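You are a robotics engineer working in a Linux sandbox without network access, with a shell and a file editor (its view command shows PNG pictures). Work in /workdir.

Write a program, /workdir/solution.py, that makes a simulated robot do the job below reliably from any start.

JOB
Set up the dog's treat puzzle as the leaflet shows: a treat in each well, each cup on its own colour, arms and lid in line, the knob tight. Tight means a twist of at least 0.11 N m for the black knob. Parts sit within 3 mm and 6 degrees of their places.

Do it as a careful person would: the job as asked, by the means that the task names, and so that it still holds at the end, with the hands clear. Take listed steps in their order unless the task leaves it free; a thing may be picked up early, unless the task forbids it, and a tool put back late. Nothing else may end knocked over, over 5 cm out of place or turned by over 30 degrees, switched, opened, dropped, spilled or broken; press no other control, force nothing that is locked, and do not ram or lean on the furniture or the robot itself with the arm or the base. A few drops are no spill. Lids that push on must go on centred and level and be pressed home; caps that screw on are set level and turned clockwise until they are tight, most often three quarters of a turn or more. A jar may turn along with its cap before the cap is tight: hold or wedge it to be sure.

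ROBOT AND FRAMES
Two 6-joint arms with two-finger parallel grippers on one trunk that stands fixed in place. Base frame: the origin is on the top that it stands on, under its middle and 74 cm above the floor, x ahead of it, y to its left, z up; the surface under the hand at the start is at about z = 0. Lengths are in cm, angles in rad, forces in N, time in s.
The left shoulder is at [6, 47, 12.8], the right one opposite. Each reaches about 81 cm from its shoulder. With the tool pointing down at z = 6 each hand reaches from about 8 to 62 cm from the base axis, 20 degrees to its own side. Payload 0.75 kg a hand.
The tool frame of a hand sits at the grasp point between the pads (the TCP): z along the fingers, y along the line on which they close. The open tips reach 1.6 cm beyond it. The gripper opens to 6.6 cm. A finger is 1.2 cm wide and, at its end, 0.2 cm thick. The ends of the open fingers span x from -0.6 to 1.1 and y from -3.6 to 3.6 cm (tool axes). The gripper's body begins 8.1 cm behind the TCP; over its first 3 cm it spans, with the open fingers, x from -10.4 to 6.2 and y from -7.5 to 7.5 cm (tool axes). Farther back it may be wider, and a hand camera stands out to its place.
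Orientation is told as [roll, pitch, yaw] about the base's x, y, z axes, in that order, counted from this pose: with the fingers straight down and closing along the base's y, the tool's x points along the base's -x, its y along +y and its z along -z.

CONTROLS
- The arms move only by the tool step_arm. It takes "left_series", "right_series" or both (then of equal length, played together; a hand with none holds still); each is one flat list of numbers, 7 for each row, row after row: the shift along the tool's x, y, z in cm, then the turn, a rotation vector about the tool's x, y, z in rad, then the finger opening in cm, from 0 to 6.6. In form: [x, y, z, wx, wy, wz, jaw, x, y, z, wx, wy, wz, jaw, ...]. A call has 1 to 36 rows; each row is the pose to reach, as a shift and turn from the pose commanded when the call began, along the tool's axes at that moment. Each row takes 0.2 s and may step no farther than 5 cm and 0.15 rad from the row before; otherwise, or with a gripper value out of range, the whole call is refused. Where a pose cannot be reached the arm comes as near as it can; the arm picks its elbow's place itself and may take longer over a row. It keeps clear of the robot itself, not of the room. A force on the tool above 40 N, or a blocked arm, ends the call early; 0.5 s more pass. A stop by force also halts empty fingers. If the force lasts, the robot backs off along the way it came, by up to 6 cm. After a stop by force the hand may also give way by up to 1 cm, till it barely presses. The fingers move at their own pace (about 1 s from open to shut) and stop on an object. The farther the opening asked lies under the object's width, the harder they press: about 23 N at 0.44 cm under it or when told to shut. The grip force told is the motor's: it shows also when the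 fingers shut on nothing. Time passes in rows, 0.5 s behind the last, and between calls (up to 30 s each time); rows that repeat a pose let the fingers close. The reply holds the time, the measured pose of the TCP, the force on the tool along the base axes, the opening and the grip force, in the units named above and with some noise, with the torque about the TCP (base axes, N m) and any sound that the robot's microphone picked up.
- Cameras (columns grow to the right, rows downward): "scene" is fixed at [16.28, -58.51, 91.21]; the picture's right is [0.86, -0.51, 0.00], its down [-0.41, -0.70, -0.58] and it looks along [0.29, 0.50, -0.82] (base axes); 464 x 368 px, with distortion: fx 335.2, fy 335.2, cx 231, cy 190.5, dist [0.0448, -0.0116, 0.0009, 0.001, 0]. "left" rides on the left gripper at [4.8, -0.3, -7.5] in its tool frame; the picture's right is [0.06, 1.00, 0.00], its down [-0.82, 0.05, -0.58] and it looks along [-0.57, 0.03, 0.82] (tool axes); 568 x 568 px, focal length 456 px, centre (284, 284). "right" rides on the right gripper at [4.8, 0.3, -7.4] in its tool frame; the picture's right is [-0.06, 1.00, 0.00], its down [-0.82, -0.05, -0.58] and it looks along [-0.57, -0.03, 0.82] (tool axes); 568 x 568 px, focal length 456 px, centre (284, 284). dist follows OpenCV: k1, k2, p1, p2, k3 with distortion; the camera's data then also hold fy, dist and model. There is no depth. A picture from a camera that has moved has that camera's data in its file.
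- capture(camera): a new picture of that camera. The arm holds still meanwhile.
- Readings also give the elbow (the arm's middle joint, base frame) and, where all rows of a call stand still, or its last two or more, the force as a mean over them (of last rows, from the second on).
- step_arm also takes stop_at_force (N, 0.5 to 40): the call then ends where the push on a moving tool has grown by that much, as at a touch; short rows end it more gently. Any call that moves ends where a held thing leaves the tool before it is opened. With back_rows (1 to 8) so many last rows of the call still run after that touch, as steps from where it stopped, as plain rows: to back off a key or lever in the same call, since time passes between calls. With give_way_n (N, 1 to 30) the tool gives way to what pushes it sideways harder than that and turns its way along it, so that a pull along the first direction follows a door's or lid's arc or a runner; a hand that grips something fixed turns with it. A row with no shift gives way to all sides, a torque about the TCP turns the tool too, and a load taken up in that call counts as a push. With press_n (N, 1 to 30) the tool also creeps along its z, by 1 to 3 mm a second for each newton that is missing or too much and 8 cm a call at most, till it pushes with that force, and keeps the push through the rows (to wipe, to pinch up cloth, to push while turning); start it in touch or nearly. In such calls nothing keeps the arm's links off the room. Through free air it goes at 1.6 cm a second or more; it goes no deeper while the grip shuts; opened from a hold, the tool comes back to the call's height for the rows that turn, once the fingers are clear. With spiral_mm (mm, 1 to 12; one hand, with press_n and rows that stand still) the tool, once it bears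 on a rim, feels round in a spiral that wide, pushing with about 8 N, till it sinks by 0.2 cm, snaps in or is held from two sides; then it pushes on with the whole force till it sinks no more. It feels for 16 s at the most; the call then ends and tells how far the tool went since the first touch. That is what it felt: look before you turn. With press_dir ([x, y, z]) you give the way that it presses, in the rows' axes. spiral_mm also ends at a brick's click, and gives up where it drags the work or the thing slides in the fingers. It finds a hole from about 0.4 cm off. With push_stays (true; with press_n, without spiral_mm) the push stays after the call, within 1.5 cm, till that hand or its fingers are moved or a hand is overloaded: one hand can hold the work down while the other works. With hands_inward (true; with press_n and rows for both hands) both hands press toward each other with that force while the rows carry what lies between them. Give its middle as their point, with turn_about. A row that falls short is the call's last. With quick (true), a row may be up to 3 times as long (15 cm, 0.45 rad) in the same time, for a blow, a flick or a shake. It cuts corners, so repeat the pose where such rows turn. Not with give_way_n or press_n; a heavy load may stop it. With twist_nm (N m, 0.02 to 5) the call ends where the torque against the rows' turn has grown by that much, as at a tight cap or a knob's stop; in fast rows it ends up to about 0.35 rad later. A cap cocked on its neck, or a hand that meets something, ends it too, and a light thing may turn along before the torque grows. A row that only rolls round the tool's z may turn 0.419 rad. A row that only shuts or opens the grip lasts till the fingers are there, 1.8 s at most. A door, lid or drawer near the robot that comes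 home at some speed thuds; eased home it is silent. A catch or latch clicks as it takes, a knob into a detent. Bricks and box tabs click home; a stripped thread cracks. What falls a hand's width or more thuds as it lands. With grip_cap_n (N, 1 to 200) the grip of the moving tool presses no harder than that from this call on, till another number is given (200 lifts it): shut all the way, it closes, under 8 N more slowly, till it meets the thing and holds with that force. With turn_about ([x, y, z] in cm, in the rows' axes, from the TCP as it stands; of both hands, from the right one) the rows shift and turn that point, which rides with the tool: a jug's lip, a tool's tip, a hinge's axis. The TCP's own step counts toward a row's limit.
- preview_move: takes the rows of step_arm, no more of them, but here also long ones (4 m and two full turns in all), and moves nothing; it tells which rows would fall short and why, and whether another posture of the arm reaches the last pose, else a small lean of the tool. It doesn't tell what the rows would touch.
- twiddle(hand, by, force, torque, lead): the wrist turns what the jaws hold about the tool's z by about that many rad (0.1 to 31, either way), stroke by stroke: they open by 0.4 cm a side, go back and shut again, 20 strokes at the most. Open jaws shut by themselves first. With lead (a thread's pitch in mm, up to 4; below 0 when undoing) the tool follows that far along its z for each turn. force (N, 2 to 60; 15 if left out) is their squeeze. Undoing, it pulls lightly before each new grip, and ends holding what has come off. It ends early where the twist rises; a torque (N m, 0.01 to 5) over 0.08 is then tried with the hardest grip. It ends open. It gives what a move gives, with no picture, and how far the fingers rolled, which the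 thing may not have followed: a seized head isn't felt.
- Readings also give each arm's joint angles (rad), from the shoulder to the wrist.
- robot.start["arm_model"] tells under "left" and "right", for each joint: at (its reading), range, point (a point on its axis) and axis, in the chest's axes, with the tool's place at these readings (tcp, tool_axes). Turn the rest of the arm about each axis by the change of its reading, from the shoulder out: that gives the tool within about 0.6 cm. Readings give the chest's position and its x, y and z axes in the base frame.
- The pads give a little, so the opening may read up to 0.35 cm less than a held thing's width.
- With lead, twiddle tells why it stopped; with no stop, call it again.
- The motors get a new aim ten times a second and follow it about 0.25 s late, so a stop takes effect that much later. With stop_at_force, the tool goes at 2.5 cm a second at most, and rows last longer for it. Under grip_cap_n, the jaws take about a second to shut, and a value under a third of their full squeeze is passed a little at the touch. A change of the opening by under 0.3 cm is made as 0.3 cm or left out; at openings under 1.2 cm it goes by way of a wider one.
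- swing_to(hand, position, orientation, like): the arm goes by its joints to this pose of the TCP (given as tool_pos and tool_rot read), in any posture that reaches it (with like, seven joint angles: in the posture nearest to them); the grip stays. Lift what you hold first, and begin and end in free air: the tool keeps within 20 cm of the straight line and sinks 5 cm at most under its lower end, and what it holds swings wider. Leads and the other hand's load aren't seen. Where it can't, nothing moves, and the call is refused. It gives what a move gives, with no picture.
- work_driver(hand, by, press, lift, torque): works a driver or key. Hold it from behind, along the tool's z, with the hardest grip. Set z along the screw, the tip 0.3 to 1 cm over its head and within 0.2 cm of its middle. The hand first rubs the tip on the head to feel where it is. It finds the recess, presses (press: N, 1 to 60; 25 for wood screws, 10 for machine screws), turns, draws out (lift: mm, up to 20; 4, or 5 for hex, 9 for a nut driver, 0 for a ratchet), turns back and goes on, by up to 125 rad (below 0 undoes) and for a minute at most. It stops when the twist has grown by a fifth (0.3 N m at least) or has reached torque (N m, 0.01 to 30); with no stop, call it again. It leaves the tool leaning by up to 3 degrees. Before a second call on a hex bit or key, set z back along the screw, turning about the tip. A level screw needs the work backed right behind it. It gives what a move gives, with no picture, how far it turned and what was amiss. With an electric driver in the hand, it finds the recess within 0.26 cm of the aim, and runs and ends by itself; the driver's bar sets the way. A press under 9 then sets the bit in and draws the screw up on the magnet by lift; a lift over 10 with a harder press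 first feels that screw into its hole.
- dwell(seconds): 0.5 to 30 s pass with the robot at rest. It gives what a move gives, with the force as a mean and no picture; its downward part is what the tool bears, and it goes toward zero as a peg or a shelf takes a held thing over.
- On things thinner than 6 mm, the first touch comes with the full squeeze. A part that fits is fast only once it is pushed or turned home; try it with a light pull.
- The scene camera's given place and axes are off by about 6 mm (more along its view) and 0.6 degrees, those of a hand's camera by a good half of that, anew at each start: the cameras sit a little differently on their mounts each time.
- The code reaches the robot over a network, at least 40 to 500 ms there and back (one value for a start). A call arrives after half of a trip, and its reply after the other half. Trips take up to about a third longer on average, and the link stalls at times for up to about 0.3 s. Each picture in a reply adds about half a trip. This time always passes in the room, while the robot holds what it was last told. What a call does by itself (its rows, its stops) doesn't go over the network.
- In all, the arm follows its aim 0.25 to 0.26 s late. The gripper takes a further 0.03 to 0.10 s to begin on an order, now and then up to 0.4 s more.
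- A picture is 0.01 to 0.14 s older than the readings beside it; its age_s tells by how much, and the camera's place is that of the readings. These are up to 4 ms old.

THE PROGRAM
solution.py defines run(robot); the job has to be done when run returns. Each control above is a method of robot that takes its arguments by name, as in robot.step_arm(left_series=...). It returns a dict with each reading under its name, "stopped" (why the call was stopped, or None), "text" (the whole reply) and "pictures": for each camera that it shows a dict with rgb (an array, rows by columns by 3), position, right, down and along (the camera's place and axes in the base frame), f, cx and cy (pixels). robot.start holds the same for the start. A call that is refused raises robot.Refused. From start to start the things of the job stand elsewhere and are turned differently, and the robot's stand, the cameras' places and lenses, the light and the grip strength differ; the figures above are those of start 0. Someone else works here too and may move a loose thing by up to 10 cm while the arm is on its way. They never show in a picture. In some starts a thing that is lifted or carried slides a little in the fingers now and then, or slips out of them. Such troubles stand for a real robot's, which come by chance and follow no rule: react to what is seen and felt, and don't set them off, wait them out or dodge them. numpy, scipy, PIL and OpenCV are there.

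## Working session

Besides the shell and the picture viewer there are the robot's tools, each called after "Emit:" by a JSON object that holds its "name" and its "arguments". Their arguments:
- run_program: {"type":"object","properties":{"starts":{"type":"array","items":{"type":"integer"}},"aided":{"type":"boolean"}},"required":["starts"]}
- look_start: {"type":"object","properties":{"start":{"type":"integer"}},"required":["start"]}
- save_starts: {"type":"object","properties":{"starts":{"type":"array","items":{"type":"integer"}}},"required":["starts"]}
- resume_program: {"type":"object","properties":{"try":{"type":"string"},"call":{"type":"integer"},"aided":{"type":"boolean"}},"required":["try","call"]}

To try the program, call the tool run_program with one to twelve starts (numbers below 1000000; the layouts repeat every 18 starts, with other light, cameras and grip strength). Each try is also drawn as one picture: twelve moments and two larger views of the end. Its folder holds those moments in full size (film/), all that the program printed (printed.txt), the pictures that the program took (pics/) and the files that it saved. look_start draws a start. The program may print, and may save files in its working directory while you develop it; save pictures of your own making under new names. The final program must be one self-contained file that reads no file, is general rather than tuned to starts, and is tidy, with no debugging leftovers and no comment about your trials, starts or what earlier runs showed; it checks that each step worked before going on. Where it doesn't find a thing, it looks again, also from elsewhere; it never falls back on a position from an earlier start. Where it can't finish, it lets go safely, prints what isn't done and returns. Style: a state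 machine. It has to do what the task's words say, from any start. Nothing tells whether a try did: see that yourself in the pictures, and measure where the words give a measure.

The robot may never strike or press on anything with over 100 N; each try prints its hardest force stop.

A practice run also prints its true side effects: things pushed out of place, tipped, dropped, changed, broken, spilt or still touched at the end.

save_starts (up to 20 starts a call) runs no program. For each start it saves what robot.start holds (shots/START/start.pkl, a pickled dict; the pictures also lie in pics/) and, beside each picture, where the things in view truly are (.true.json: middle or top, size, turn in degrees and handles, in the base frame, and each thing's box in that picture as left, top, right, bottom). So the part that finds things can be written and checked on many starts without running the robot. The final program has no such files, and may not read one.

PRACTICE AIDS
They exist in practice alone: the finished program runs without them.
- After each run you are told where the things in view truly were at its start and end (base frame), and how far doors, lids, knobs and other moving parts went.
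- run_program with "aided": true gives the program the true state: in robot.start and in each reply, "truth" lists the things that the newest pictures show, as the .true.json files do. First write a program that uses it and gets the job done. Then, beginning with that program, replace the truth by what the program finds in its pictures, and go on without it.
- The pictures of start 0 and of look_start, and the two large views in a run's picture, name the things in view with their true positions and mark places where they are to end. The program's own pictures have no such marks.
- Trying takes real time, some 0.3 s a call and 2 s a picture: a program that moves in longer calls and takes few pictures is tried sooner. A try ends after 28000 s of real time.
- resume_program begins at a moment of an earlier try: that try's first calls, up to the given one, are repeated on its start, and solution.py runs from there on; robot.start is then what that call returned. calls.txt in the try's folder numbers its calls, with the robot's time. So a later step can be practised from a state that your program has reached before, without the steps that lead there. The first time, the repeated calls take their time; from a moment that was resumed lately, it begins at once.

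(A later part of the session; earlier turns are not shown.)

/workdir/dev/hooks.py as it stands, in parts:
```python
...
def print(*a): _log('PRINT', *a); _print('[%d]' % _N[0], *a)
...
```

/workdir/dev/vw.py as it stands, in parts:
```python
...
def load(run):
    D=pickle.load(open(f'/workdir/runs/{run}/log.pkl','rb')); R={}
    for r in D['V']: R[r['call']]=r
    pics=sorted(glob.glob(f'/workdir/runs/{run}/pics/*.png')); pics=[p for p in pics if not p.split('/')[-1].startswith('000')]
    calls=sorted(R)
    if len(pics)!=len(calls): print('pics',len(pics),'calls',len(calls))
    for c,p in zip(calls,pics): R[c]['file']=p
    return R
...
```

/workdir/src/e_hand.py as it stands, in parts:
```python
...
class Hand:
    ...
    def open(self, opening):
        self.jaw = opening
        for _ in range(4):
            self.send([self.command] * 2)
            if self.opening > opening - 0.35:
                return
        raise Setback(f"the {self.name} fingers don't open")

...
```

```bash
cd /workdir && cat src/c_vision.py; cat dev/build.py; ls dev
```

```text
# ---------------------------------------------------------------- vision

TABLE_TINT = np.array([0.80, 0.91, 1.0])


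def sample(image, uv, how=cv2.INTER_LINEAR):
    """Image values at an array of pixels that has two or three axes."""
    grid = np.asarray(uv, np.float32)
    if grid.ndim == 2:
        return sample(image, grid[:, None], how)[:, 0]
    return cv2.remap(image, grid, None, how, borderMode=cv2.BORDER_REPLICATE)


def table_gains(pictures):
    """White balance that gives the table, which fills most of these pictures, its own tint."""
    pixels = np.vstack([p["rgb"][:300:4, 120:450:4].reshape(-1, 3) for p in pictures]).astype(float)
    pixels = pixels[(pixels.min(1) > 70) & (pixels.max(1) < 245)]
    gains = TABLE_TINT / np.median(pixels / pixels[:, 2:], axis=0)
    return gains / gains.mean()


def colour_masks(image):
    """Which pixels may belong to each colour of thing; glare makes all of them paler."""
    soft = cv2.GaussianBlur(image, (0, 0), 0.8)
    h, s, v = cv2.split(cv2.cvtColor(soft, cv2.COLOR_RGB2HSV))
    warmth = (soft[..., 0] + 1) / (soft[..., 2] + 1)
    table = (h > 185) & (h < 240) & (warmth < 0.94) & (s < 0.37) & (v > 45)
    bright = np.percentile(v, 80)
    level = np.median(v[table & (v > 0.5 * bright)]) if np.mean(table & (v > 0.5 * bright)) > 0.03 else 0.8 * bright
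    lit = v > 28
    return {
        "table": table & (v > 0.42 * level),
        "red": lit & ((h < 15) | (h > 340)) & (s > np.where(v > 200, 0.22, 0.36)),
        "orange": lit & (h > 6) & (h < np.where(v > 225, 46, 36)) & (s > np.interp(h, [29, 35], [0.3, 0.38])),
        "brown": lit & (h > 8) & (h < 36) & (s > 0.33),
        "wood": ((h > 22) & (h < 70) & (s > 0.14) & (v > 0.4 * level)) | ((warmth > 0.99) & (s < 0.2) & (v > 200)),
        "yellow": lit & (h > 39) & (h < 68) & (s > np.interp(h, [42, 50, 57], [0.55, 0.38, 0.27])),
        "green": lit & (h > 90) & (h < 160) & (s > 0.2),
        "teal": lit & (h > 160) & (h < 194) & (s > 0.2),
        "blue": lit & (h > 202) & (h < 235) & (s > 0.39),
        "purple": lit & (h > 250) & (h < 305) & (s > 0.17),
        "pale": (warmth > np.where(v > 225, 0.915, 0.95)) & (s < 0.22) & (v > 0.75 * level),
        "dark": (v < 0.25 * level) | ((v < 0.58 * level) & (s < 0.2)),
    }


class View:
    """A picture with the poses of its camera and of the tool that carries it."""

    def __init__(self, picture, gains, reading, tool, camera):
        self.reading, self.tool, self.camera = reading, tool, camera
        self.image = np.minimum(picture["rgb"] * gains, 255 * gains.min()).astype(np.float32)
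        self.focal = picture["f"]
        self.centre = np.array([picture["cx"], picture["cy"]]) - 0.5
        self.size = np.array(self.image.shape[1::-1])
        self.masks = {name: mask.astype(np.float32) for name, mask in colour_masks(self.image).items()}
        self.hidden = np.zeros(self.image.shape[:2], np.uint8)

    def project(self, points):
        q = (points - self.camera[0]) @ self.camera[1]
        return q[..., :2] / np.maximum(q[..., 2:], 0.5) * self.focal + self.centre

    def on_plane(self, uv, z):
        rays = np.c_[(uv - self.centre) / self.focal, np.ones(len(uv))] @ self.camera[1].T
        return self.camera[0] + rays * ((z - self.camera[0][2]) / np.minimum(rays[:, 2:], -0.05))

    def cover(self, points, margin=0, onto=None):
        """Mask of the convex body with these points."""
        mask = np.zeros_like(self.hidden) if onto is None else onto
        hull = cv2.convexHull(np.clip(self.project(points), -8000, 8000).round().astype(np.int32))
        cv2.fillConvexPoly(mask, hull, 1)
        if margin:
            cv2.polylines(mask, [hull], True, 1, 2 * margin)
        return mask

    def hide_fingers(self, opening):
        for side in (-1, 1):
            edge = finger_edge(opening, side)
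            far = np.vstack([edge[0] + 0.95 * (edge[0] - edge[1]), edge[4] + 1.6 * (edge[4] - edge[3])])
            self.cover(apply(self.tool, np.vstack([edge, far, far + [0.0, 3.0 * side, 0.0]])), 4, self.hidden)

    def shows(self, uv, hidden=None):
        inside = np.all((uv > 1) & (uv < self.size - 2), axis=-1)
        return inside & (sample(self.hidden if hidden is None else hidden, uv, cv2.INTER_NEAREST) == 0)

    def jacobian(self, points, normals, pivot):
        """How points move along picture normals when they are shifted, and turned about a pivot."""
        q = (points - self.camera[0]) @ self.camera[1]
        g = np.c_[normals, -(normals * q[:, :2]).sum(1) / q[:, 2]] * (self.focal / q[:, 2:])
        g = g @ self.camera[1].T
        return np.c_[g, np.cross(points - pivot, g)]


def loop_edges(view, loop, count):
    """Even samples of a closed convex loop of points, with outward normals in the picture."""
    loop = np.vstack([loop, loop[:1]])
    along = np.r_[0.0, np.cumsum(norm(np.diff(loop, axis=0), axis=1))]
    at = (np.arange(count) + 0.5) / count * along[-1]
    points, ahead = (np.column_stack([np.interp(t, along, c) for c in loop.T]) for t in (at, at + 1e-3))
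    front = (points - view.camera[0]) @ view.camera[1][:, 2] > 1.5
    uv = view.project(points)
    step = view.project(ahead) - uv
    normals = np.c_[step[:, 1], -step[:, 0]] / (norm(step, axis=1, keepdims=True) + 1e-12)
    normals *= np.sign(((uv - uv.mean(0)) * normals).sum(1))[:, None]
    return points[front], normals[front]


def model_edges(view, shape, pose):
    """Groups (points, normals, colour inside or None, is the outline) that the thing should show."""
    body = apply(pose, shape.hull if shape.outline is None else shape.outline)
    hull = cv2.convexHull(view.project(body).astype(np.float32), returnPoints=False)[:, 0]
    points, normals = loop_edges(view, body[hull], 60 if shape.is_round else 140)
    if shape.spots:
        top = points[:, 2] > pose[0][2] + 0.8 * shape.height
        points, normals = points[top], normals[top]
    groups = [(points, normals, shape.colour, True)]
    for x, radius in shape.holes:
        groups.append((*loop_edges(view, apply(pose, circle(radius, shape.height, x)), 36), None, False))
    for x, y, colour in shape.spots:
        groups.append((*loop_edges(view, apply(pose, circle(SPOT_RADIUS, shape.height, x, y)), 48), colour, False))
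    return [group for group in groups if len(group[0])]


def edge_offsets(view, uv, normals, colour, reach, is_fine, hidden):
    """Where the edge lies along each normal: (offset in pixels, is in view, was found)."""
    steps = np.linspace(-reach, reach, 4 * int(reach) + 1)
    line = uv[:, None] + steps[None, :, None] * normals[:, None]
    seen = view.shows(line, hidden).all(1)
    if colour is not None:
        share = sample(view.masks[colour], line)
        starts, ends = share[:, :3].max(1) > 0.5, share[:, -2:].max(1) < 0.5
    if colour is None or is_fine:
        profile = sample(view.image, line)
        outer = profile[:, -2:].mean(1)
        contrast = profile[:, :2].mean(1) - outer
        if colour not in (None, "pale", "dark"):    # blind to shadows on the ground
            contrast -= outer * ((contrast * outer).sum(1) / ((outer ** 2).sum(1) + 1))[:, None]
        size = norm(contrast, axis=1)
        share = np.clip(np.einsum("nsc,nc->ns", profile - outer[:, None], contrast) / (size[:, None] ** 2 + 1e-6), 0, 1)
        found = size > (22 if colour is None else np.where(starts, np.where(ends, 8, 16), 40))
    else:
        share, found = np.maximum.accumulate(share[:, ::-1], axis=1)[:, ::-1], starts & ends
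    return (share.mean(1) - 0.5) * (2 * reach + 0.5), seen, seen & found


@dataclass
class Fit:
    pose: tuple
    twist: np.ndarray           # shift and turn from the guess, about the pivot
    information: np.ndarray     # of the twist, from the picture alone
    seen: float                 # share of the model's edges that is in view
    match: float                # share of those that the picture bears out

    def slack(self, lever):
        """How far the picture leaves a thing open to slide or, at a lever, to turn on its plane."""
        scale = np.array([1.0, 1.0, 1 / lever])
        planar = self.information[np.ix_([0, 1, 5], [0, 1, 5])] * np.outer(scale, scale)
        return max(np.linalg.eigvalsh(planar)[0], 1e-6) ** -0.5


def fit_shape(view, shape, guess, spread, reach=14, axes=np.eye(3), pivot=None, hidden=None):
    """Moves a shape from a guessed pose onto its edges in the picture.

    spread holds the expected errors of the guess: three shifts and three turns along axes.
    """
    pivot = guess[0] if pivot is None else pivot
    basis = np.kron(np.eye(2), axes)
    prior = np.diag(np.r_[np.zeros(6), 1 / 0.4 ** 2])
    prior[:6, :6] = basis @ np.diag(1 / np.square(spread)) @ basis.T
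    state, pose = np.zeros(7), guess    # the seventh is how much the outline is blurred outward
    rough = round(shape.roughness * view.focal / norm(guess[0] + shape.height * UP - view.camera[0]))
    if shape.colour is None:
        reach = min(reach, 0.3 * np.ptp(view.project(apply(guess, shape.hull)), axis=0).min())
    for window in [r for r in (28, 20, 14, 14, 9, 6) if r <= reach] + [4, 3, 3]:
        is_fine, window = window < 5, window + rough
        rows, offsets, seen, found = [], [], [], []
        for points, normals, colour, is_outline in model_edges(view, shape, pose):
            uv = view.project(points)
            if colour is None and window > max(6, 0.3 * np.ptp(uv, axis=0).min()):
                continue
            offset, in_view, ok = edge_offsets(view, uv, normals, colour, window, is_fine, hidden)
            rows.append(np.c_[view.jacobian(points, normals, pivot + state[:3]), np.full(len(points), is_outline)])
            offsets.append(offset - state[6] * is_outline)
            seen.append(in_view)
            found.append(ok)
        if not rows:
            return Fit(guess, np.zeros(6), np.zeros((6, 6)), 0.0, 0.0)
        rows, offsets, seen, found = map(np.concatenate, (rows, offsets, seen, found))
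        step, noise = np.zeros(7), max(1.0, window / 5, rough)
        for scale in (window, window / 2, window / 4, window / 4):
            weights = found / (1 + ((offsets - rows @ step) / (scale + rough)) ** 2) / noise ** 2
            information = rows.T @ (rows * weights[:, None])
            step = np.linalg.solve(information + prior, rows.T @ (weights * offsets) - prior @ state)
        state += step
        turn = rexp(state[3:6])
        pose = pivot + state[:3] + turn @ (guess[0] - pivot), turn @ guess[1]
    good = found & (np.abs(offsets - rows @ step) < 1.3 + rough)
    information = information[:6, :6] - np.outer(information[:6, 6], information[6, :6]) / (information + prior)[6, 6]
    return Fit(pose, state[:6], information, seen.mean(), good.sum() / max(seen.sum(), 1))


def blobs(view, colour, z, least_area, hidden):
    """Patches of a colour, each as points on the plane at height z, with its area there."""
    mask = cv2.morphologyEx(np.uint8(view.masks[colour] * (hidden == 0)), cv2.MORPH_OPEN, np.ones((3, 3)))
    for contour in cv2.findContours(mask, cv2.RETR_CCOMP, cv2.CHAIN_APPROX_NONE)[0]:
        if len(contour) > 24 and cv2.contourArea(contour, True) < 0:
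            rim = np.float32(view.on_plane(contour[:, 0].astype(float), z)[:, :2])
            area = cv2.contourArea(rim)
            if area > least_area and np.abs(rim).max() < 110:
                yield rim, area


def share_of(view, colour, points, hidden=None):
    """Share of those points in view that show a colour; 0 if there are hardly any."""
    uv = view.project(points)
    seen = view.shows(uv, hidden)
    return sample(view.masks[colour], uv)[seen].mean() if seen.sum() >= 4 else 0.0


def share_around(view, colour, shape, pose, hidden):
    """Share of a colour in a band round a thing."""
    body = apply(pose, shape.hull)
    width = max(2, round(0.5 * view.focal / norm(pose[0] - view.camera[0])))
    band = (view.cover(body, 2 * width) > view.cover(body, width)) & (hidden == 0)
    return view.masks[colour][band].mean() if band.any() else 0.0


def fit_standing(view, shape, guess, slack, hidden):
    """Fits an upright thing that is expected within slack of a pose."""
    reach = view.focal * min(slack, 0.9) / norm(guess[0] - view.camera[0])
    spread = [2 * slack, 2 * slack, 0.15, 1e-3, 1e-3, 1e-3 if shape.is_round else 0.3 * slack]
    return fit_shape(view, shape, guess, spread, reach, hidden=hidden)


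def fit_sunk_treat(view, seat, hidden):
    """Fits the top of a treat in its well: an even brown disc within a gap of another shade."""
    def distinctness(pose):
        rings = [view.project(apply(pose, circle(radius, SUNK_TREAT.height))) for radius in (0.6, 1.05, 1.28)]
        seen = view.shows(np.array(rings), hidden).all(0)
        core, inner, outer = (sample(view.image, ring)[seen] for ring in rings)
        inside, outside = (np.minimum(norm(ring - core, axis=1) / (norm(core, axis=1) + 1), 0.3) for ring in (inner, outer))
        return (outside - inside).sum() / max(seen.sum(), 16)

    guesses = [compose(seat, upright(x, y, 0.0)) for x, y in product(np.linspace(-0.4, 0.4, 9), repeat=2)]
    fit = fit_shape(view, SUNK_TREAT, max(guesses, key=distinctness), [0.2, 0.2, 0.15, 0.003, 0.003, 0.003], 4, hidden=hidden)
    is_brown = share_of(view, "brown", apply(fit.pose, circle(0.7, SUNK_TREAT.height)), hidden) > 0.6
    return fit if is_brown and fit.match > 0.8 else replace(fit, match=0.0)


def find_parts(view, name, z, hidden):
    """Fits of all upright parts of a kind that the picture shows standing at height z."""
    shape = SHAPES[name]
    footprint = 4 * shape.half_length * shape.half_width
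    level = shape.height * (1.0 if shape.outline is not None else 0.6)
    fits = []
    for rim, area in blobs(view, shape.colour, z + level, 0.3 * footprint, hidden):
        (x, y), (a, b), angle = cv2.minAreaRect(rim)
        if area > 4 * footprint or max(a, b) > 2 * shape.half_length + 3 * shape.height:
            continue
        yaw, unseen = np.radians(angle + 90 * (b > a)), shape.half_length - max(a, b) / 2
        shifts = (-unseen, 0.0, unseen) if unseen > 0.4 and not shape.is_round else (0.0,)
        guesses = [upright(x + shift * np.cos(yaw), y + shift * np.sin(yaw), z, yaw) for shift in shifts]
        best = max((fit_standing(view, shape, guess, 1.0, hidden) for guess in guesses), key=lambda fit: fit.match)
        if best.match > 0.6 and best.seen > 0.45 and abs(best.twist[2]) < 0.7:
            fits.append(best)
    return fits


def board_spots(view, hidden):
    """The coloured discs on wood: (area, middle, place on the board)."""
    for colour, place in SPOTS.items():
        for rim, area in blobs(view, colour, BOARD_TOP, 7.0, hidden):
            middle, radius = cv2.minEnclosingCircle(rim)
            if radius < 5.5 and share_of(view, "wood", circle(radius + 0.4, BOARD_TOP, *middle), hidden) > 0.45:
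                yield area, np.array(middle), np.array(place)


def guess_board(spots):
    """Board poses that pairs of discs suggest."""
    spots = sorted(spots, key=lambda spot: -spot[0])
    for i, (_, a, place_a) in enumerate(spots):
        for _, b, place_b in spots[:i]:
            apart, true_apart = complex(*(a - b)), complex(*(place_a - place_b))
            if abs(true_apart) > 0 and abs(abs(apart / true_apart) - 1) < 0.2:
                yaw = np.angle(apart / true_apart)
                yield upright(*((a + b) / 2 - rz(yaw)[:2, :2] @ (place_a + place_b) / 2), 0.0, yaw)


def fit_mount(view, opening):
    """The camera's shift on its mount, from the outline of the open fingers; None if unclear.

    The view has the tool frame for its world.
    """
    grey = view.image.max(2)
    home, shift, share = view.camera, np.zeros(3), np.linspace(0.08, 0.92, 16)[:, None]
    for reach in (45, 30, 15, 8, 4, 3, 3):
        view.camera = home[0] + shift, home[1]
        rows, offsets = [], []
        for side in (-1, 1):
            corners = finger_edge(opening, side)
            for k in (0, 2, 3):
                a, b = corners[k], corners[k + 1]
                points = a + share * (b - a)
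                step = np.diff(view.project(np.array([a, b])), axis=0)[0]
                normals = np.tile(side * np.array([-step[1], step[0]]) / norm(step), (len(points), 1))
                steps = np.linspace(-reach, reach, 4 * reach + 1)
                line = view.project(points)[:, None] + steps[None, :, None] * normals[:, None]
                profile = sample(grey, line)
                dark, light = profile[:, :2].mean(1, keepdims=True), profile[:, -2:].mean(1, keepdims=True)
                ok = view.shows(line).all(1) & (dark[:, 0] < 0.55 * light[:, 0]) & (light[:, 0] > 70)
                inside = np.clip((light - profile) / (light - dark + 1e-6), 0, 1)
                inside = inside > 0.5 if reach > 4 else inside
                rows.append(-view.jacobian(points, normals, np.zeros(3))[ok, :3])
                offsets.append(((inside.mean(1) - 0.5) * (2 * reach + 0.5))[ok])
        rows, offsets, step = np.vstack(rows), np.concatenate(offsets), np.zeros(3)
        for scale in (reach, reach / 2, reach / 4):
            weights = 1 / (1 + ((offsets - rows @ step) / scale) ** 2)
            step = np.linalg.solve(rows.T @ (rows * weights[:, None]) + 5 * np.eye(3), rows.T @ (weights * offsets))
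        shift += step
    return shift if np.sum(np.abs(offsets - rows @ step) < 1.2) > 55 else None


import sys,re,glob
src=''.join(open(f).read() for f in sorted(glob.glob('/workdir/src/[a-z]_*.py')))
if 'final' not in sys.argv:
    job=src[src.index('class Job'):]
    states=sorted(set(re.findall(r'(?:return|else|state =) self\.(\w+)(?![\w(.\[])',job))&set(re.findall(r'def (\w+)\(self\)',job)))
    states=sorted(set(states)|{'square','reach_knob','review','locate','finish'})
    res=[a for a in sys.argv[1:] if a!='final']
    src+='\n_STATES = %r\n_RESUME = %r\n'%(states,[res[0]]+[int(x) for x in res[1:]] if res else None)+open('/workdir/dev/hooks.py').read()
open('/workdir/solution.py','w').write(src)
compile(src,'s','exec'); print(len(src.split('\n')),'lines')
an2.py
an3.py
bar.py
base0.py
base1.py
build.py
cal1.pkl
cal1.py
cal2.pkl
cal2.py
cal3.py
chamf.py
ed.py
exp1.py
exp2.py
exp3.py
exp4.py
fing.py
hooks.py
hs.py
knob.py
lay.py
lay3.py
lg.sh
m_left0.png
m_left1.png
m_right0.png
m_right1.png
m_scene0.png
m_scene1.png
mont.py
mot0.py
ob.py
off.py
pl.py
plan.py
px.py
slips.py
snap.py
snapdiff.py
step.py
step2.py
step3.py
sunk.py
sz.py
v.png
v2.png
vw.py
```

```bash
cd /workdir && cat dev/hooks.py; cat dev/ed.py; cat dev/lg.sh; cat dev/slips.py; cat dev/vw.py; ls runs | tail -20
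```

```text
# ======== development hooks ========
import pickle as _pk, time as _tm, traceback as _tb
np.set_printoptions(precision=2, suppress=True, linewidth=200)
_L = []; _V = []; _T = {}; _N = [0]; _S = []
def _log(*a):
    _L.append('%4d ' % _N[0] + ' '.join(str(x) for x in a))
class _Rob:
    def __init__(s, r): s.r = r; s.start = r.start; s.Refused = r.Refused
    def __getattr__(s, n):
        f = getattr(s.r, n)
        def g(**k):
            out = f(**k); _N[0] += 1
            if n == 'capture': out['pictures'][k['camera']]['call'] = _N[0]
            if out.get('truth'): _T['last'] = out['truth']
            if n not in ('capture', 'preview_move'):
                _T['time'] = out.get('time')
                t = out['text']; odd = [l for l in t.split('\n') if not l.startswith(('left joints', 'right joints')) and not l.startswith(('time', 'left_', 'right_', 'chest', 'truth')) and l.strip()]
                if odd: _log('   TEXT', n, ' / '.join(odd)[:400])
            elif n == 'preview_move' and 'every row is in reach' not in out: _log('   PREVIEW', out['text'][:300])
            return out
        return g
def _flat(o, memo):
    if id(o) in memo: return ('ref', id(o))
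    if isinstance(o, (list, tuple)): return ('seq', type(o).__name__, [_flat(x, memo) for x in o])
    if isinstance(o, dict): return ('dict', [(_flat(k, memo), _flat(v, memo)) for k, v in o.items() if not (isinstance(k, str) and k == 'rgb')])
    if isinstance(o, _Rob): return ('robot',)
    if hasattr(o, '__self__'): return ('meth', _flat(o.__self__, memo), o.__name__)
    if type(o).__name__ in ('Job', 'Hand', 'Arm', 'Calibration', 'Scene', 'Part', 'Step', 'Stance', 'Friction'):
        memo[id(o)] = o; return ('obj', id(o), type(o).__name__, _flat(o.__dict__, memo))
    if isinstance(o, np.ndarray):
        if o.size > 3000: return ('val', _big.setdefault(o.tobytes(), o.copy()))
        return ('val', o.copy())
    return ('val', o)
_big = {}
def _unflat(f, robot, memo):
    k = f[0]
    if k == 'ref': return memo[f[1]]
    if k == 'seq': return {'list': list, 'tuple': tuple}[f[1]](_unflat(x, robot, memo) for x in f[2])
    if k == 'dict': return {_unflat(a, robot, memo): _unflat(b, robot, memo) for a, b in f[1]}
    if k == 'robot': return robot
    if k == 'meth': return getattr(_unflat(f[1], robot, memo), f[2])
    if k == 'obj':
        o = memo[f[1]] = object.__new__(globals()[f[2]]); o.__dict__.update(_unflat(f[3], robot, memo)); return o
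    return f[1].copy() if isinstance(f[1], np.ndarray) else f[1]
def _wrap(cls, name, after=None, before=None):
    if not hasattr(cls, name): return
    f = getattr(cls, name)
    def g(s, *a, **k):
        b = before(s, *a, **k) if before else None
        out = f(s, *a, **k)
        if after: after(s, out, b, *a, **k)
        return out
    g.__name__ = name; setattr(cls, name, g)
_J = []
def _state(name):
    def before(j):
        if not _J: _J.append(j)
        if not _OFF: _S.append((_N[0], name, _flat(j, {})))
        st = j.stance
        _log(name.upper(), '%s %s' % (j.step.name, j.step.where) if name in ('locate', 'square') else '', ('%s yaw %.2f tilt %.2f along %.1f cost %.2f spot %s' % (st.hand.name, st.yaw, st.tilt, st.along, st.cost, j.spot and j.spot[0])) if name in ('approach', 'lower', 'grip_knob') else '')
    _wrap(Job, name, before=before)
_OFF = False
for _n in _STATES: _state(_n)
def _ff(f): return 'None' if f is None else 'seen %.2f match %.2f tw %s %s' % (f.seen, f.match, f.twist[:3], np.degrees(f.twist[3:]).round(1))
_F = []
_fs = fit_shape
def fit_shape(view, shape, *a, **k):
    f = _fs(view, shape, *a, **k); _F[:] = [f]
    if hasattr(view, 'rec'): view.rec['fits'].append((next((n for n, s in {**SHAPES, 'board': BOARD, 'sunk': SUNK_TREAT}.items() if s.hull is shape.hull), None), f.pose, f.match, f.seen, view.camera))
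    return f
def _view(h, v, b, pic):
    v.rec = dict(call=pic.get('call'), hand=h.name, pic={k: x for k, x in pic.items() if k != 'rgb'}, gains=h.gains, reading=v.reading, tool=v.tool, camera=v.camera, opening=h.opening, fits=[], truth=_T.get('last')); _V.append(v.rec)
_wrap(Hand, 'view', _view)
_wrap(Hand, 'learn_camera', lambda h, o, b, p: _log('  camera', h.name, o, h.gains, h.mount_shift))
_wrap(Hand, 'settle', lambda h, o, b, pose, point, *a, **k: _log('  settle n=%d' % (_N[0] - b), apply(pose, point) - apply(h.tool, point), 'bias', (h.friction.state[:6] * 1000).round(0)), lambda h, *a, **k: _N[0])
_wrap(Hand, 'nudge', lambda h, o, b, pose, point, *a, **k: _log('    nudge', 'z %.2f' % apply(pose, point)[2], 'miss', apply(pose, point) - apply(h.tool, point), 'ang %.1f' % np.degrees(norm(rlog(pose[1].T @ h.tool[1]))), 'T' * bool(k.get('touching'))))
for _n in ('shut', 'open'): _wrap(Hand, _n, lambda h, o, b, *a, **k: _log('  jaw', a, h.opening, 'calls', _N[0] - b, 'tips %.2f' % tip_level(h.tool)), lambda *a: _N[0])
_wrap(Job, 'see_board', lambda j, o, b, *a, **k: _log('  board', a[0].name, 'OK' if o else 'FAIL', _ff(_F[0] if _F else None), 'slack %.3f' % _F[0].slack(10.) if _F else '', 'strain %.0f' % getattr(j.calibration, 'strain', -1), j.calibration.state[-3:-1], '%.1f' % np.degrees(j.calibration.state[-1])), lambda j, *a, **k: _F.clear())
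_wrap(Hand, 'measure_load', lambda h, o, b, *a, **k: _log('  load', 'seen %.2f match %.2f' % (_F[0].seen, _F[0].match), 'd', h.load.pose[0] - b[0], np.degrees(rlog(h.load.pose[1] @ b[1].T)).round(1), 'at', h.load.pose[0], 'open', h.opening), lambda h, *a, **k: h.load.pose)
_wrap(Job, 'inspect', lambda j, o, b, step, *a, **k: _log('  inspect', step.name, 'seen %.2f match %.2f' % (o.seen, o.match), 'off', compose(invert(j.scene.seat(step)), o.pose)[0], 'yaw %.1f +-%.1f' % (np.degrees(wrap(heading(o.pose[1]) - heading(j.scene.board[1]), np.pi)), np.degrees(max(o.information[5, 5], 1) ** -.5))))
_wrap(Job, 'take_stock', lambda j, o, b: _log('  stock', [(p.name, p.pose[0].round(1).tolist()) for p in j.scene.loose], len(j.scene.walls)))
_wrap(Job, 'swing_round', lambda j, o, b, yaw: _log('    swing', '%.2f' % yaw, 'twist %.2f' % j.hand.twist, j.hand.tool[0]))
_wrap(Hand, 'feel_twist', lambda h, o, b: _log('    felt %.2f' % o))
_print = print
def print(*a): _log('PRINT', *a); _print('[%d]' % _N[0], *a)
def _defaults(r):
    ri = Rig.__init__; Rig.__init__ = lambda s, r: None
    try: return Job(r).__dict__
    finally: Rig.__init__ = ri
def run(robot):
    r = _Rob(robot); t0 = _tm.time()
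    try:
        if _RESUME:
            D = _pk.load(open('/workdir/runs/%s/log.pkl' % _RESUME[0], 'rb'))
            n, name, f = [s for s in D['S'] if s[0] == _RESUME[1]][_RESUME[2] if len(_RESUME) > 2 else -1]
            j = _unflat(f, r, {}); [j.__dict__.setdefault(k, v) for k, v in _defaults(r).items()]; _N[0] = n; _sv = Job.survey; Job.survey = lambda s: (setattr(Job, 'survey', _sv), getattr(s, name))[1]; j.run()
        else: Job(r).run()
    except Exception: _log(_tb.format_exc()); _print(_tb.format_exc()[-1500:])
    finally:
        open('log.txt', 'w').write('\n'.join(_L) + '\n'); _pk.dump(dict(V=_V, S=_S), open('log.pkl', 'wb'))
        _print('calls', _N[0], 'robot time', _T.get('time'), 'real %.0f' % (_tm.time() - t0))
def sub(f,a,b):
    s=open('/workdir/src/'+f).read(); assert s.count(a)==1,(f,a,s.count(a)); open('/workdir/src/'+f,'w').write(s.replace(a,b))
#!/bin/bash
# lg.sh RUN from to [exclude regex]
awk -v a=$2 -v b=$3 '$1>=a && $1<=b' /workdir/runs/$1/log.txt | grep -v -E "${4:-zzzz}" | sed -e 's/  */ /g' -e 's/\[ /[/g' | cut -c1-150
import sys,re,glob,numpy as np
for f in sorted(sum([glob.glob(f'/workdir/runs/{a}*/log.txt') for a in sys.argv[1:]],[])):
    st='';out=[]
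    for l in open(f):
        w=l.split()
        if len(w)>1 and w[1].isupper() and w[1] not in('TEXT','PRINT','PREVIEW'): st=w[1]
        if len(w)>2 and w[1]=='LOCATE': part=w[2]
        m=re.search(r'load seen (\S+) match (\S+) d \[(.*?)\] \[(.*?)\]',l)
        if m:
            d=np.array(m[3].split(),float); a=np.array(m[4].split(),float)
            if float(m[2])<.75 or abs(d).max()>(.3 if st=='GRASP' else .12) or abs(a).max()>(2.5 if st=='GRASP' else 1): out.append(f'{w[0]} {part} {st} m{m[2]} {d} {a}')
        if 'TEXT' in l and not re.search('grip (presses|is capped)|cap',l): out.append(l.strip()[:170])
    print(f.split('/')[-2],*out,sep='\n   ')
"""vw.py RUN call[:crop] ... -> dev/v.png with the fits drawn"""
import pickle,sys,glob,numpy as np,cv2
exec(''.join(open('/workdir/src/'+f).read() for f in ('a_head.py','b_parts.py','c_vision.py')))
np.set_printoptions(precision=2,suppress=True,linewidth=200)
ALL={**SHAPES,'board':BOARD,'sunk':SUNK_TREAT}
def load(run):
    D=pickle.load(open(f'/workdir/runs/{run}/log.pkl','rb')); R={}
    for r in D['V']: R[r['call']]=r
    pics=sorted(glob.glob(f'/workdir/runs/{run}/pics/*.png')); pics=[p for p in pics if not p.split('/')[-1].startswith('000')]
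    calls=sorted(R)
    if len(pics)!=len(calls): print('pics',len(pics),'calls',len(calls))
    for c,p in zip(calls,pics): R[c]['file']=p
    return R
def mk(r):
    pic=dict(r['pic'],rgb=cv2.imread(r['file'])[...,::-1].copy())
    v=View(pic,r['gains'],r['reading'],r['tool'],r['camera']); v.hide_fingers(r['opening']); v.rgb=pic['rgb']; return v
def draw(v,fits,crop=None,size=380,label='',marks=True):
    x0,y0,w=crop or (0,0,568); k=size/w
    im=cv2.resize(np.ascontiguousarray(v.rgb[y0:y0+w,x0:x0+w,::-1]),(size,size),interpolation=cv2.INTER_CUBIC if k>1 else cv2.INTER_AREA)
    for name,pose,match,seen,cam in fits if marks else []:
        if name is None: continue
        v.camera=cam
        for pts,n,col,_ in model_edges(v,ALL[name],pose):
            for u in (v.project(pts)+.5-[x0,y0])*k: cv2.circle(im,(int(u[0]),int(u[1])),1,(0,255,0) if match>.6 else (255,0,255),-1)
    cv2.putText(im,label,(3,13),0,.45,(255,255,255),3); cv2.putText(im,label,(3,13),0,.45,(0,0,200),1); return im
def sheet(ims,n=4,out='/workdir/dev/v.png'):
    n=min(n,len(ims)); ims=ims+[ims[0]*0]*(-len(ims)%n)
    cv2.imwrite(out,np.vstack([np.hstack(ims[i:i+n]) for i in range(0,len(ims),n)]))
if __name__=='__main__':
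    R=load(sys.argv[1]); ims=[]
    if len(sys.argv)==2:
        for c,r in R.items(): print(c,r['hand'],r['tool'][0],[(f[0],round(f[2],2)) for f in r['fits']][-3:])
        sys.exit()
    for a in sys.argv[2:]:
        marks=not a.endswith('-'); a=a.rstrip('-')
        c,*crop=a.split(':'); r=R[int(c)]; crop=[int(x) for x in crop[0].split(',')] if crop else None
        ims.append(draw(mk(r),r['fits'],crop,label=c+' '+' '.join('%s %.2f'%((f[0] or '')[:5],f[2]) for f in r['fits'][-3:]),marks=marks))
    sheet(ims)
def diag(v,shape,pose,crop=None,size=500,label='',hidden=None):
    x0,y0,w=crop or (0,0,568); k=size/w
    im=cv2.resize(np.ascontiguousarray(v.rgb[y0:y0+w,x0:x0+w,::-1]),(size,size),interpolation=cv2.INTER_CUBIC if k>1 else cv2.INTER_AREA)
    for pts,n,col,_ in model_edges(v,shape,pose):
        uv=v.project(pts); off,seen,ok=edge_offsets(v,uv,n,col,3,True,hidden)
        for u,o,s,f in zip((uv+.5-[x0,y0])*k,off,seen,ok):
            if s: cv2.circle(im,(int(u[0]),int(u[1])),2,(255,0,255) if not f else (0,255,0) if abs(o)<1.3 else (0,255,255) if o>0 else (255,128,0),-1)
    cv2.putText(im,label,(3,13),0,.45,(0,0,200),1); return im
014_start9
015_start2
016_start2
017_start0
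017_start14
017_start6
017_start9
018_start6
019_start6
020_start6
021_start6
022_start0
022_start11
022_start14
022_start16
022_start3
022_start5
022_start8
022_start9
023_start0
```

```bash
cd /workdir && python3 dev/slips.py 022 | head -80; dev/lg.sh 022_start8 195 330 'nudge|board' | head -120
```

```text
022_start0
   611 blue GRASP m0.39 [-0.01 -0.02 -0.01] [-0. -0.  0.]
   638 green LOWER m0.41 [-0.   -0.01  0.  ] [ 0. -0.  0.]
   656 green GRASP m0.40 [-0.05  0.   -0.01] [-0. -0.  0.]
022_start11
   243 treat CARRY m0.39 [0.34 0.02 0.07] [-0. -0. -0.]
   245 treat LOWER m0.18 [0. 0. 0.] [0. 0. 0.]
022_start14
   167 teal CARRY m0.95 [0.01 0.01 0.64] [-0.1  0.5  0.1]
   213 treat CARRY m0.97 [ 0.16 -0.    0.16] [ 0. -0. -0.]
022_start16
   249 lid CARRY m0.98 [0.03 0.   0.58] [-0.1  1.   0.3]
022_start3
022_start5
   69 spacer CARRY m0.30 [-0.01 -0.01  0.03] [-0. -0.  0.]
022_start8
   60 spacer CARRY m0.33 [-0.04  0.01  0.07] [-0. -0. -0.]
   62 spacer LOWER m0.51 [-0.   -0.01  0.02] [-0. -0. -0.]
   223 treat CARRY m0.40 [-1.13 -0.01 -0.02] [ 0. -0.  0.]
   225 treat LOWER m0.93 [ 0.45  0.   -0.65] [  0.  -20.1  -0. ]
   235 treat CARRY m0.90 [ 0.16 -0.    0.1 ] [-0. -0.  0.]
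   247    TEXT step_arm right hand out of reach, approached as far as the arm can: row 1 (row 1: the arm is stretched; short by 1.0 cm and 0.0 rad)
   274 treat CARRY m0.97 [ 0.04 -0.   -0.21] [ 0. -0.  0.]
   277 treat LOWER m0.93 [ 0.08  0.01 -0.13] [ 0. -0. -0.]
   293    TEXT step_arm right hand out of reach, approached as far as the arm can: row 24 (row 24: the arm is stretched; short by 0.7 cm and 0.017 rad)
   298    TEXT step_arm right hand out of reach, approached as far as the arm can: row 1 (row 1: joint 2, 3 at its end (1 is at the shoulder); short by 2.5 cm and 0.0 rad)
   300 treat CARRY m0.76 [ 0.03  0.01 -0.13] [ 0. -0. -0.]
   301    TEXT step_arm right hand out of reach, approached as far as the arm can: row 1 (row 1: joint 2, 3 at its end (1 is at the shoulder); short by 2.8 cm and 0.0 rad)
   303 treat LOWER m0.85 [-0.69 -0.01  0.36] [ -0.  -20.1   0. ]
   306    TEXT step_arm right hand out of reach, approached as far as the arm can: row 1 (row 1: joint 2, 3 at its end (1 is at the shoulder); short by 2.4 cm and 0.0 rad)
   307    TEXT step_arm right hand out of reach, approached as far as the arm can: row 1 (row 1: joint 2, 3 at its end (1 is at the shoulder); short by 1.5 cm and 0.017 rad)
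022_start9
   208 teal CARRY m0.14 [ 0.  0. -0.] [-0.  0.  0.]
 197 load seen 0.63 match 1.00 d [-0. -0. 0.01] [-0. -0. -0.] at [0.68 -0. 2.6 ] open 2.21
 197 inspect orange arm seen 0.66 match 0.90 off [0.02 -0.09 -0.04] yaw -0.0 +-0.1
 197 LOWER right yaw 6.92 tilt 0.36 along 0.0 cost 0.26 spot None
 199 load seen 0.65 match 0.82 d [-0.01 -0.01 -0. ] [-0. -0. 0.] at [0.67 -0.01 2.6 ] open 2.21
 199 inspect orange arm seen 0.38 match 0.79 off [-0.05 0.04 -0.18] yaw 2.1 +-0.1
 207 settle n=8 [0.11 -0.09 0.26] bias [3. 17. -8. 19. -2. -8.]
 207 INSERT 
 218 settle n=8 [0.12 -0.02 -0.31] bias [1. 21. 5. 14. -2. -8.]
 219 PRINT the treat doesn't go down
 219 RECOVER 
 220 CARRY 
 223 load seen 0.58 match 0.40 d [-1.13 -0.01 -0.02] [0. -0. 0.] at [-0.46 -0.02 2.58] open 2.24
 223 inspect orange arm seen 0.56 match 0.80 off [0.03 0.01 -0.04] yaw -9.6 +-0.1
 223 LOWER right yaw 6.91 tilt 0.36 along 0.0 cost 0.20 spot None
 225 load seen 0.50 match 0.93 d [0.45 0. -0.65] [0. -20.1 -0. ] at [-0.02 -0.01 1.92] open 2.24
 225 inspect orange arm seen 0.30 match 0.91 off [0.04 0. 0.02] yaw -9.7 +-0.1
 231 PRINT the right hand doesn't come to rest where it should
 231 RECOVER 
 232 CARRY 
 235 load seen 0.48 match 0.90 d [0.16 -0. 0.1 ] [-0. -0. 0.] at [0.15 -0.02 2.03] open 2.24
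 235 inspect orange arm seen 0.09 match 1.00 off [0.06 0.01 0. ] yaw -38.4 +-0.2
 235 CARRY 
 238 load seen 0.50 match 0.93 d [-0.01 -0. 0.05] [-0. -0. 0.] at [0.14 -0.02 2.08] open 2.24
 238 inspect orange arm seen 0.23 match 0.96 off [0.14 -0.12 0.02] yaw -37.7 +-0.1
 239 LOWER right yaw 6.90 tilt 0.36 along 0.0 cost 2.15 spot None
 241 load seen 0.50 match 0.93 d [-0.02 0.01 0.04] [-0. -0. -0.] at [0.11 -0.02 2.12] open 2.24
 241 inspect orange arm seen 0.25 match 0.86 off [0.03 -0.01 0.04] yaw -37.4 +-0.1
 245 PRINT the right hand doesn't come to rest where it should
 245 RECOVER 
 246 CARRY 
 247 TEXT step_arm right hand out of reach, approached as far as the arm can: row 1 (row 1: the arm is stretched; short by 1.0 cm and 0.0 rad)
 249 load seen 0.48 match 0.86 d [-0.1 -0.02 -0. ] [0. -0. 0.] at [0.01 -0.03 2.11] open 2.23
 249 inspect orange arm seen 0.30 match 0.84 off [-0.02 -0.01 0.03] yaw -18.9 +-0.1
 249 CARRY 
 252 load seen 0.50 match 0.90 d [0.02 0.02 -0.03] [-0. -0. -0.] at [0.03 -0.01 2.09] open 2.24
 252 inspect orange arm seen 0.31 match 0.89 off [-0.11 0.08 0.06] yaw -19.3 +-0.1
 253 LOWER right yaw 6.64 tilt 0.36 along 0.0 cost 1.06 spot None
 255 load seen 0.50 match 0.87 d [-0.03 0. 0.02] [0. -0. 0.] at [0. -0.01 2.1 ] open 2.24
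 255 inspect orange arm seen 0.31 match 0.77 off [0.02 -0.05 -0.07] yaw -19.6 +-0.1
 263 settle n=8 [0.1 0.1 0.06] bias [0. 0. 0. 0. 0. 0.]
 263 INSERT 
 270 PRINT the right hand doesn't come to rest where it should
 270 RECOVER 
 271 CARRY 
 274 load seen 0.50 match 0.97 d [0.04 -0. -0.21] [0. -0. 0.] at [0.04 -0.02 1.9 ] open 2.24
 274 inspect orange arm seen 0.22 match 0.30 off [0.02 0.05 0.02] yaw 3.4 +-0.2
 275 LOWER right yaw 6.64 tilt 0.36 along 0.0 cost 1.18 spot None
 277 load seen 0.48 match 0.93 d [0.08 0.01 -0.13] [0. -0. -0.] at [0.13 -0.01 1.77] open 2.24
 277 inspect orange arm seen 0.31 match 0.05 off [0.01 -0. 0.01] yaw -19.7 +-0.1
 285 PRINT the right hand doesn't come to rest where it should
 285 RECOVER 
 286 CARRY 
 289 load seen 0.48 match 0.83 d [0.01 0. -0.03] [-0. -0. -0.] at [0.14 -0.01 1.74] open 2.24
 291 load seen 0.48 match 1.00 d [0.01 -0. -0.01] [-0. -0. -0.] at [0.15 -0.01 1.73] open 2.24
 291 inspect orange arm seen 0.07 match 0.24 off [0.01 0.02 0.01] yaw -27.7 +-0.7
 292 LOWER right yaw 6.65 tilt 0.36 along 0.0 cost 1.07 spot None
 293 TEXT step_arm right hand out of reach, approached as far as the arm can: row 24 (row 24: the arm is stretched; short by 0.7 cm and 0.017 rad)
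 294 load seen 0.50 match 0.90 d [0.01 0.01 -0.01] [0. -0. -0.] at [0.16 -0. 1.72] open 2.24
 294 inspect orange arm seen 0.20 match 0.80 off [-0.08 0.13 -0.06] yaw -33.9 +-0.1
 296 PRINT the right hand doesn't come to rest where it should
 296 RECOVER 
 297 CARRY 
 298 TEXT step_arm right hand out of reach, approached as far as the arm can: row 1 (row 1: joint 2, 3 at its end (1 is at the shoulder); short by 2.5
 300 load seen 0.55 match 0.76 d [0.03 0.01 -0.13] [0. -0. -0.] at [0.19 0.01 1.59] open 2.2
 300 inspect orange arm seen 0.23 match 0.27 off [-0.03 0.03 -0.01] yaw -11.4 +-0.2
 301 TEXT step_arm right hand out of reach, approached as far as the arm can: row 1 (row 1: joint 2, 3 at its end (1 is at the shoulder); short by 2.8
 301 LOWER right yaw 6.90 tilt 0.36 along 0.0 cost 1.89 spot None
 303 load seen 0.57 match 0.85 d [-0.69 -0.01 0.36] [-0. -20.1 0. ] at [-0.51 0.01 1.95] open 2.21
 303 inspect orange arm seen 0.25 match 0.93 off [0.1 0.14 -0. ] yaw -34.7 +-0.1
 305 PRINT the right hand doesn't come to rest where it should
 305 PRINT this step keeps failing
 306 TEXT step_arm right hand out of reach, approached as far as the arm can: row 1 (row 1: joint 2, 3 at its end (1 is at the shoulder); short by 2.4
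 307 TEXT step_arm right hand out of reach, approached as far as the arm can: row 1 (row 1: joint 2, 3 at its end (1 is at the shoulder); short by 1.5
 307 PRINT row 1 steps farther than a row can; nothing moved
 307 PRINT Not done: treat in the orange arm; treat in the orange arm; teal arm on the post; treat in the teal arm; treat in the teal arm; lid on the 
```

```bash
cd /workdir && python3 dev/vw.py 022_start8 199:150,200,300 223:150,200,300 225:150,200,300 235:150,200,300 255:150,200,300 277:150,200,300 294:150,200,300 303:150,200,300; python3 - <<'E'
import json,glob
for s in range(18):
    f=glob.glob(f'/workdir/shots/{s}/pics/*scene.true.json')
    d=json.load(open(f[0]))
    things=d if isinstance(d,list) else d.get('things',d)
    print(s,sum('treat' in t['name'] for t in things),[t['name'] for t in things] if s==0 else '')
E
```

```text
0 7 ['puzzle board', 'red puzzle cup', 'yellow puzzle cup', 'blue puzzle cup', 'green puzzle cup', 'white spacer', 'orange puzzle arm', 'teal puzzle arm', 'purple puzzle lid', 'round dog treat', 'round dog treat', 'round dog treat', 'round dog treat', 'round dog treat', 'round dog treat', 'round dog treat']
1 7 
2 8 
3 7 
4 7 
5 8 
6 8 
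7 7 
8 7 
9 7 
10 7 
11 7 
12 7 
13 7 
14 7 
15 8 
16 7 
17 7 
```

View /workdir/dev/v.png

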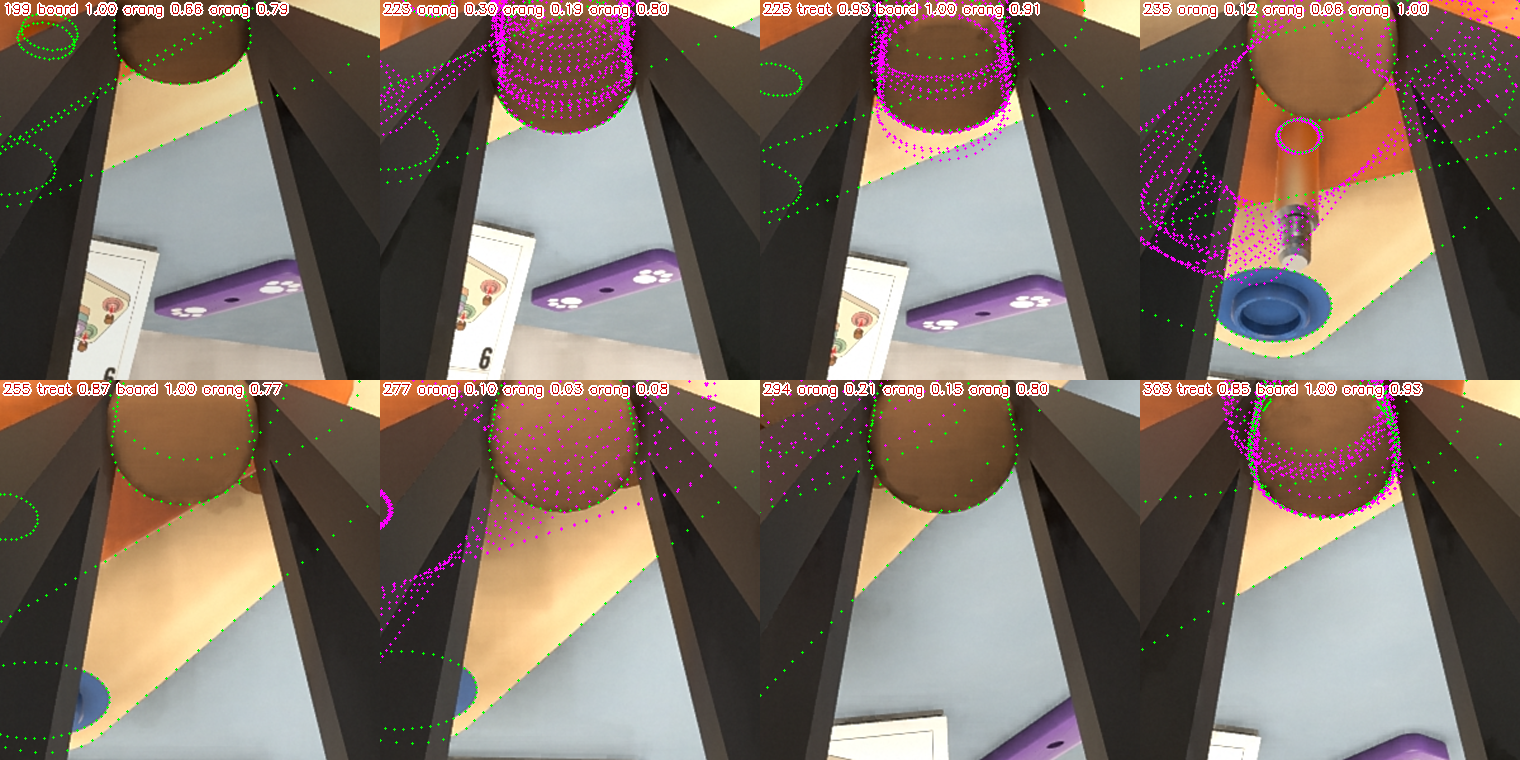

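```bash
cd /workdir && dev/lg.sh 022_start14 150 235 'nudge|board|inspect' | cut -c1-130; dev/lg.sh 022_start16 232 262 'nudge|board|inspect' | cut -c1-130
```

```text
 150 NEXT_STEP 
 150 LOCATE teal arm on the post 
 150 PLAN 
 150 APPROACH left yaw 1.55 tilt 0.00 along 0.0 cost 0.25 spot None
 155 GRASP 
 158 settle n=1 [-0. -0.05 0.01] bias [3. -9. -14. 2. 8. 7.]
 160 settle n=1 [-0.07 -0.01 -0.03] bias [3. -7. -16. 3. 11. 5.]
 161 jaw (20.0,) 4.76 calls 1 tips 0.41
 163 load seen 0.70 match 0.94 d [-0.04 -0.03 0.04] [0. -0.6 -0. ] at [0.22 -0.03 2. ] open 4.76
 163 CARRY 
 167 load seen 0.71 match 0.95 d [0.01 0.01 0.64] [-0.1 0.5 0.1] at [0.23 -0.03 2.64] open 4.74
 167 LOWER left yaw 6.03 tilt 0.00 along 0.0 cost 0.20 spot None
 169 load seen 0.71 match 0.95 d [0.02 0. -0.01] [-0. 0.2 0. ] at [0.25 -0.02 2.63] open 4.74
 171 settle n=2 [0.01 0.06 -0.05] bias [3. -8. -6. -4. 2. 4.]
 171 INSERT 
 175 RELEASE 
 176 jaw (6.1,) 6.14 calls 1 tips 6.51
 177 CHECK 
 178 NEXT_STEP 
 178 LOCATE treat in the teal arm 
 178 PLAN 
 178 APPROACH right yaw 0.41 tilt 0.36 along 0.0 cost 0.03 spot None
 182 GRASP 
 185 settle n=1 [0. -0.06 -0.08] bias [-3. -1. -1. 3. 0. -1.]
 186 settle n=1 [-0.04 -0.01 -0.02] bias [-3. -1. 0. 4. -1. -1.]
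 187 jaw (5.0,) 2.24 calls 1 tips 1.20
 189 load seen 0.63 match 1.00 d [-0.06 0.01 -0. ] [-0. -0. 0.] at [0.7 0.01 2.48] open 2.23
 189 CARRY 
 193 load seen 0.63 match 0.97 d [-0. 0. 0.01] [-0. -0. -0.] at [0.69 0.02 2.49] open 2.23
 193 LOWER right yaw 1.38 tilt 0.36 along 0.0 cost 0.41 spot None
 195 load seen 0.65 match 1.00 d [0.01 -0. -0.01] [-0. -0. 0.] at [0.71 0.01 2.48] open 2.23
 196 settle n=1 [-0.02 0.05 -0.08] bias [-2. -3. 12. 10. -10. -3.]
 196 INSERT 
 197 settle n=0 [0.02 -0.07 -0.12] bias [-2. -3. 12. 10. -10. -3.]
 197 RELEASE 
 198 jaw (3.1,) 3.13 calls 1 tips 7.91
 199 CHECK 
 200 NEXT_STEP 
 200 LOCATE treat in the teal arm 
 200 PLAN 
 200 APPROACH right yaw 0.71 tilt 0.36 along 0.0 cost 0.00 spot None
 203 GRASP 
 206 settle n=1 [0.01 0.01 0.02] bias [3. -2. 3. 5. -5. -3.]
 207 settle n=1 [-0. -0.01 -0.02] bias [3. -2. 3. 5. -7. -3.]
 208 jaw (5.0,) 2.23 calls 1 tips 1.11
 210 load seen 0.63 match 0.97 d [-0.06 0.01 -0. ] [0. -0. -0.] at [0.67 0.01 2.45] open 2.23
 210 CARRY 
 213 load seen 0.67 match 0.97 d [0.16 -0. 0.16] [0. -0. -0.] at [0.82 0.01 2.6 ] open 2.23
 213 LOWER right yaw 1.27 tilt 0.36 along 0.0 cost 0.29 spot None
 215 load seen 0.67 match 1.00 d [-0.02 0.01 0.05] [0. -0. -0.] at [0.81 0.01 2.66] open 2.23
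 218 settle n=3 [0.03 0.06 0.08] bias [-4. -2. 7. 9. -9. -2.]
 218 INSERT 
 219 settle n=0 [0.05 -0. -0.08] bias [-4. -2. 7. 9. -9. -2.]
 219 RELEASE 
 220 jaw (3.1,) 3.13 calls 1 tips 8.08
 221 CHECK 
 222 NEXT_STEP 
 222 LOCATE lid on the post 
 222 PLAN 
 222 APPROACH left yaw 4.70 tilt 0.00 along 0.0 cost 0.49 spot None
 228 GRASP 
 231 settle n=1 [-0.02 0.04 0.02] bias [4. -3. -9. 3. 6. 3.]
 233 settle n=1 [-0.06 0.01 0. ] bias [4. -4. -8. 3. 6. 2.]
 234 jaw (20.0,) 4.72 calls 1 tips 0.19
 232 NEXT_STEP 
 232 LOCATE lid on the post 
 232 PLAN 
 232 APPROACH left yaw 0.14 tilt 0.00 along 0.0 cost 0.12 spot None
 237 GRASP 
 240 settle n=1 [-0.06 -0.05 0. ] bias [3. 0. -13. 6. 9. 5.]
 242 settle n=1 [-0.06 0.02 0.04] bias [3. -3. -8. 6. 4. 5.]
 243 jaw (20.0,) 4.74 calls 1 tips 0.01
 245 load seen 0.71 match 1.00 d [0.04 -0.01 0.1 ] [0.3 0.1 -0.1] at [0.2 -0.01 1.55] open 4.74
 245 CARRY 
 249 load seen 0.72 match 0.98 d [0.03 0. 0.58] [-0.1 1. 0.3] at [0.23 -0. 2.13] open 4.74
 249 LOWER left yaw -1.54 tilt 0.00 along 0.0 cost 0.11 spot None
 251 load seen 0.72 match 0.97 d [-0.02 0. 0.03] [-0.2 -0. -0. ] at [0.22 -0. 2.16] open 4.74
 253 settle n=2 [-0.02 -0. 0.01] bias [1. -3. -8. 3. 4. 1.]
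 253 INSERT 
 257 RELEASE 
 258 jaw (6.1,) 6.11 calls 1 tips 8.51
 259 CHECK 
 260 NEXT_STEP 
 260 LOCATE knob on the post 
 260 PLAN 
 260 APPROACH left yaw -0.13 tilt 0.00 along 0.0 cost 0.00 spot None
```

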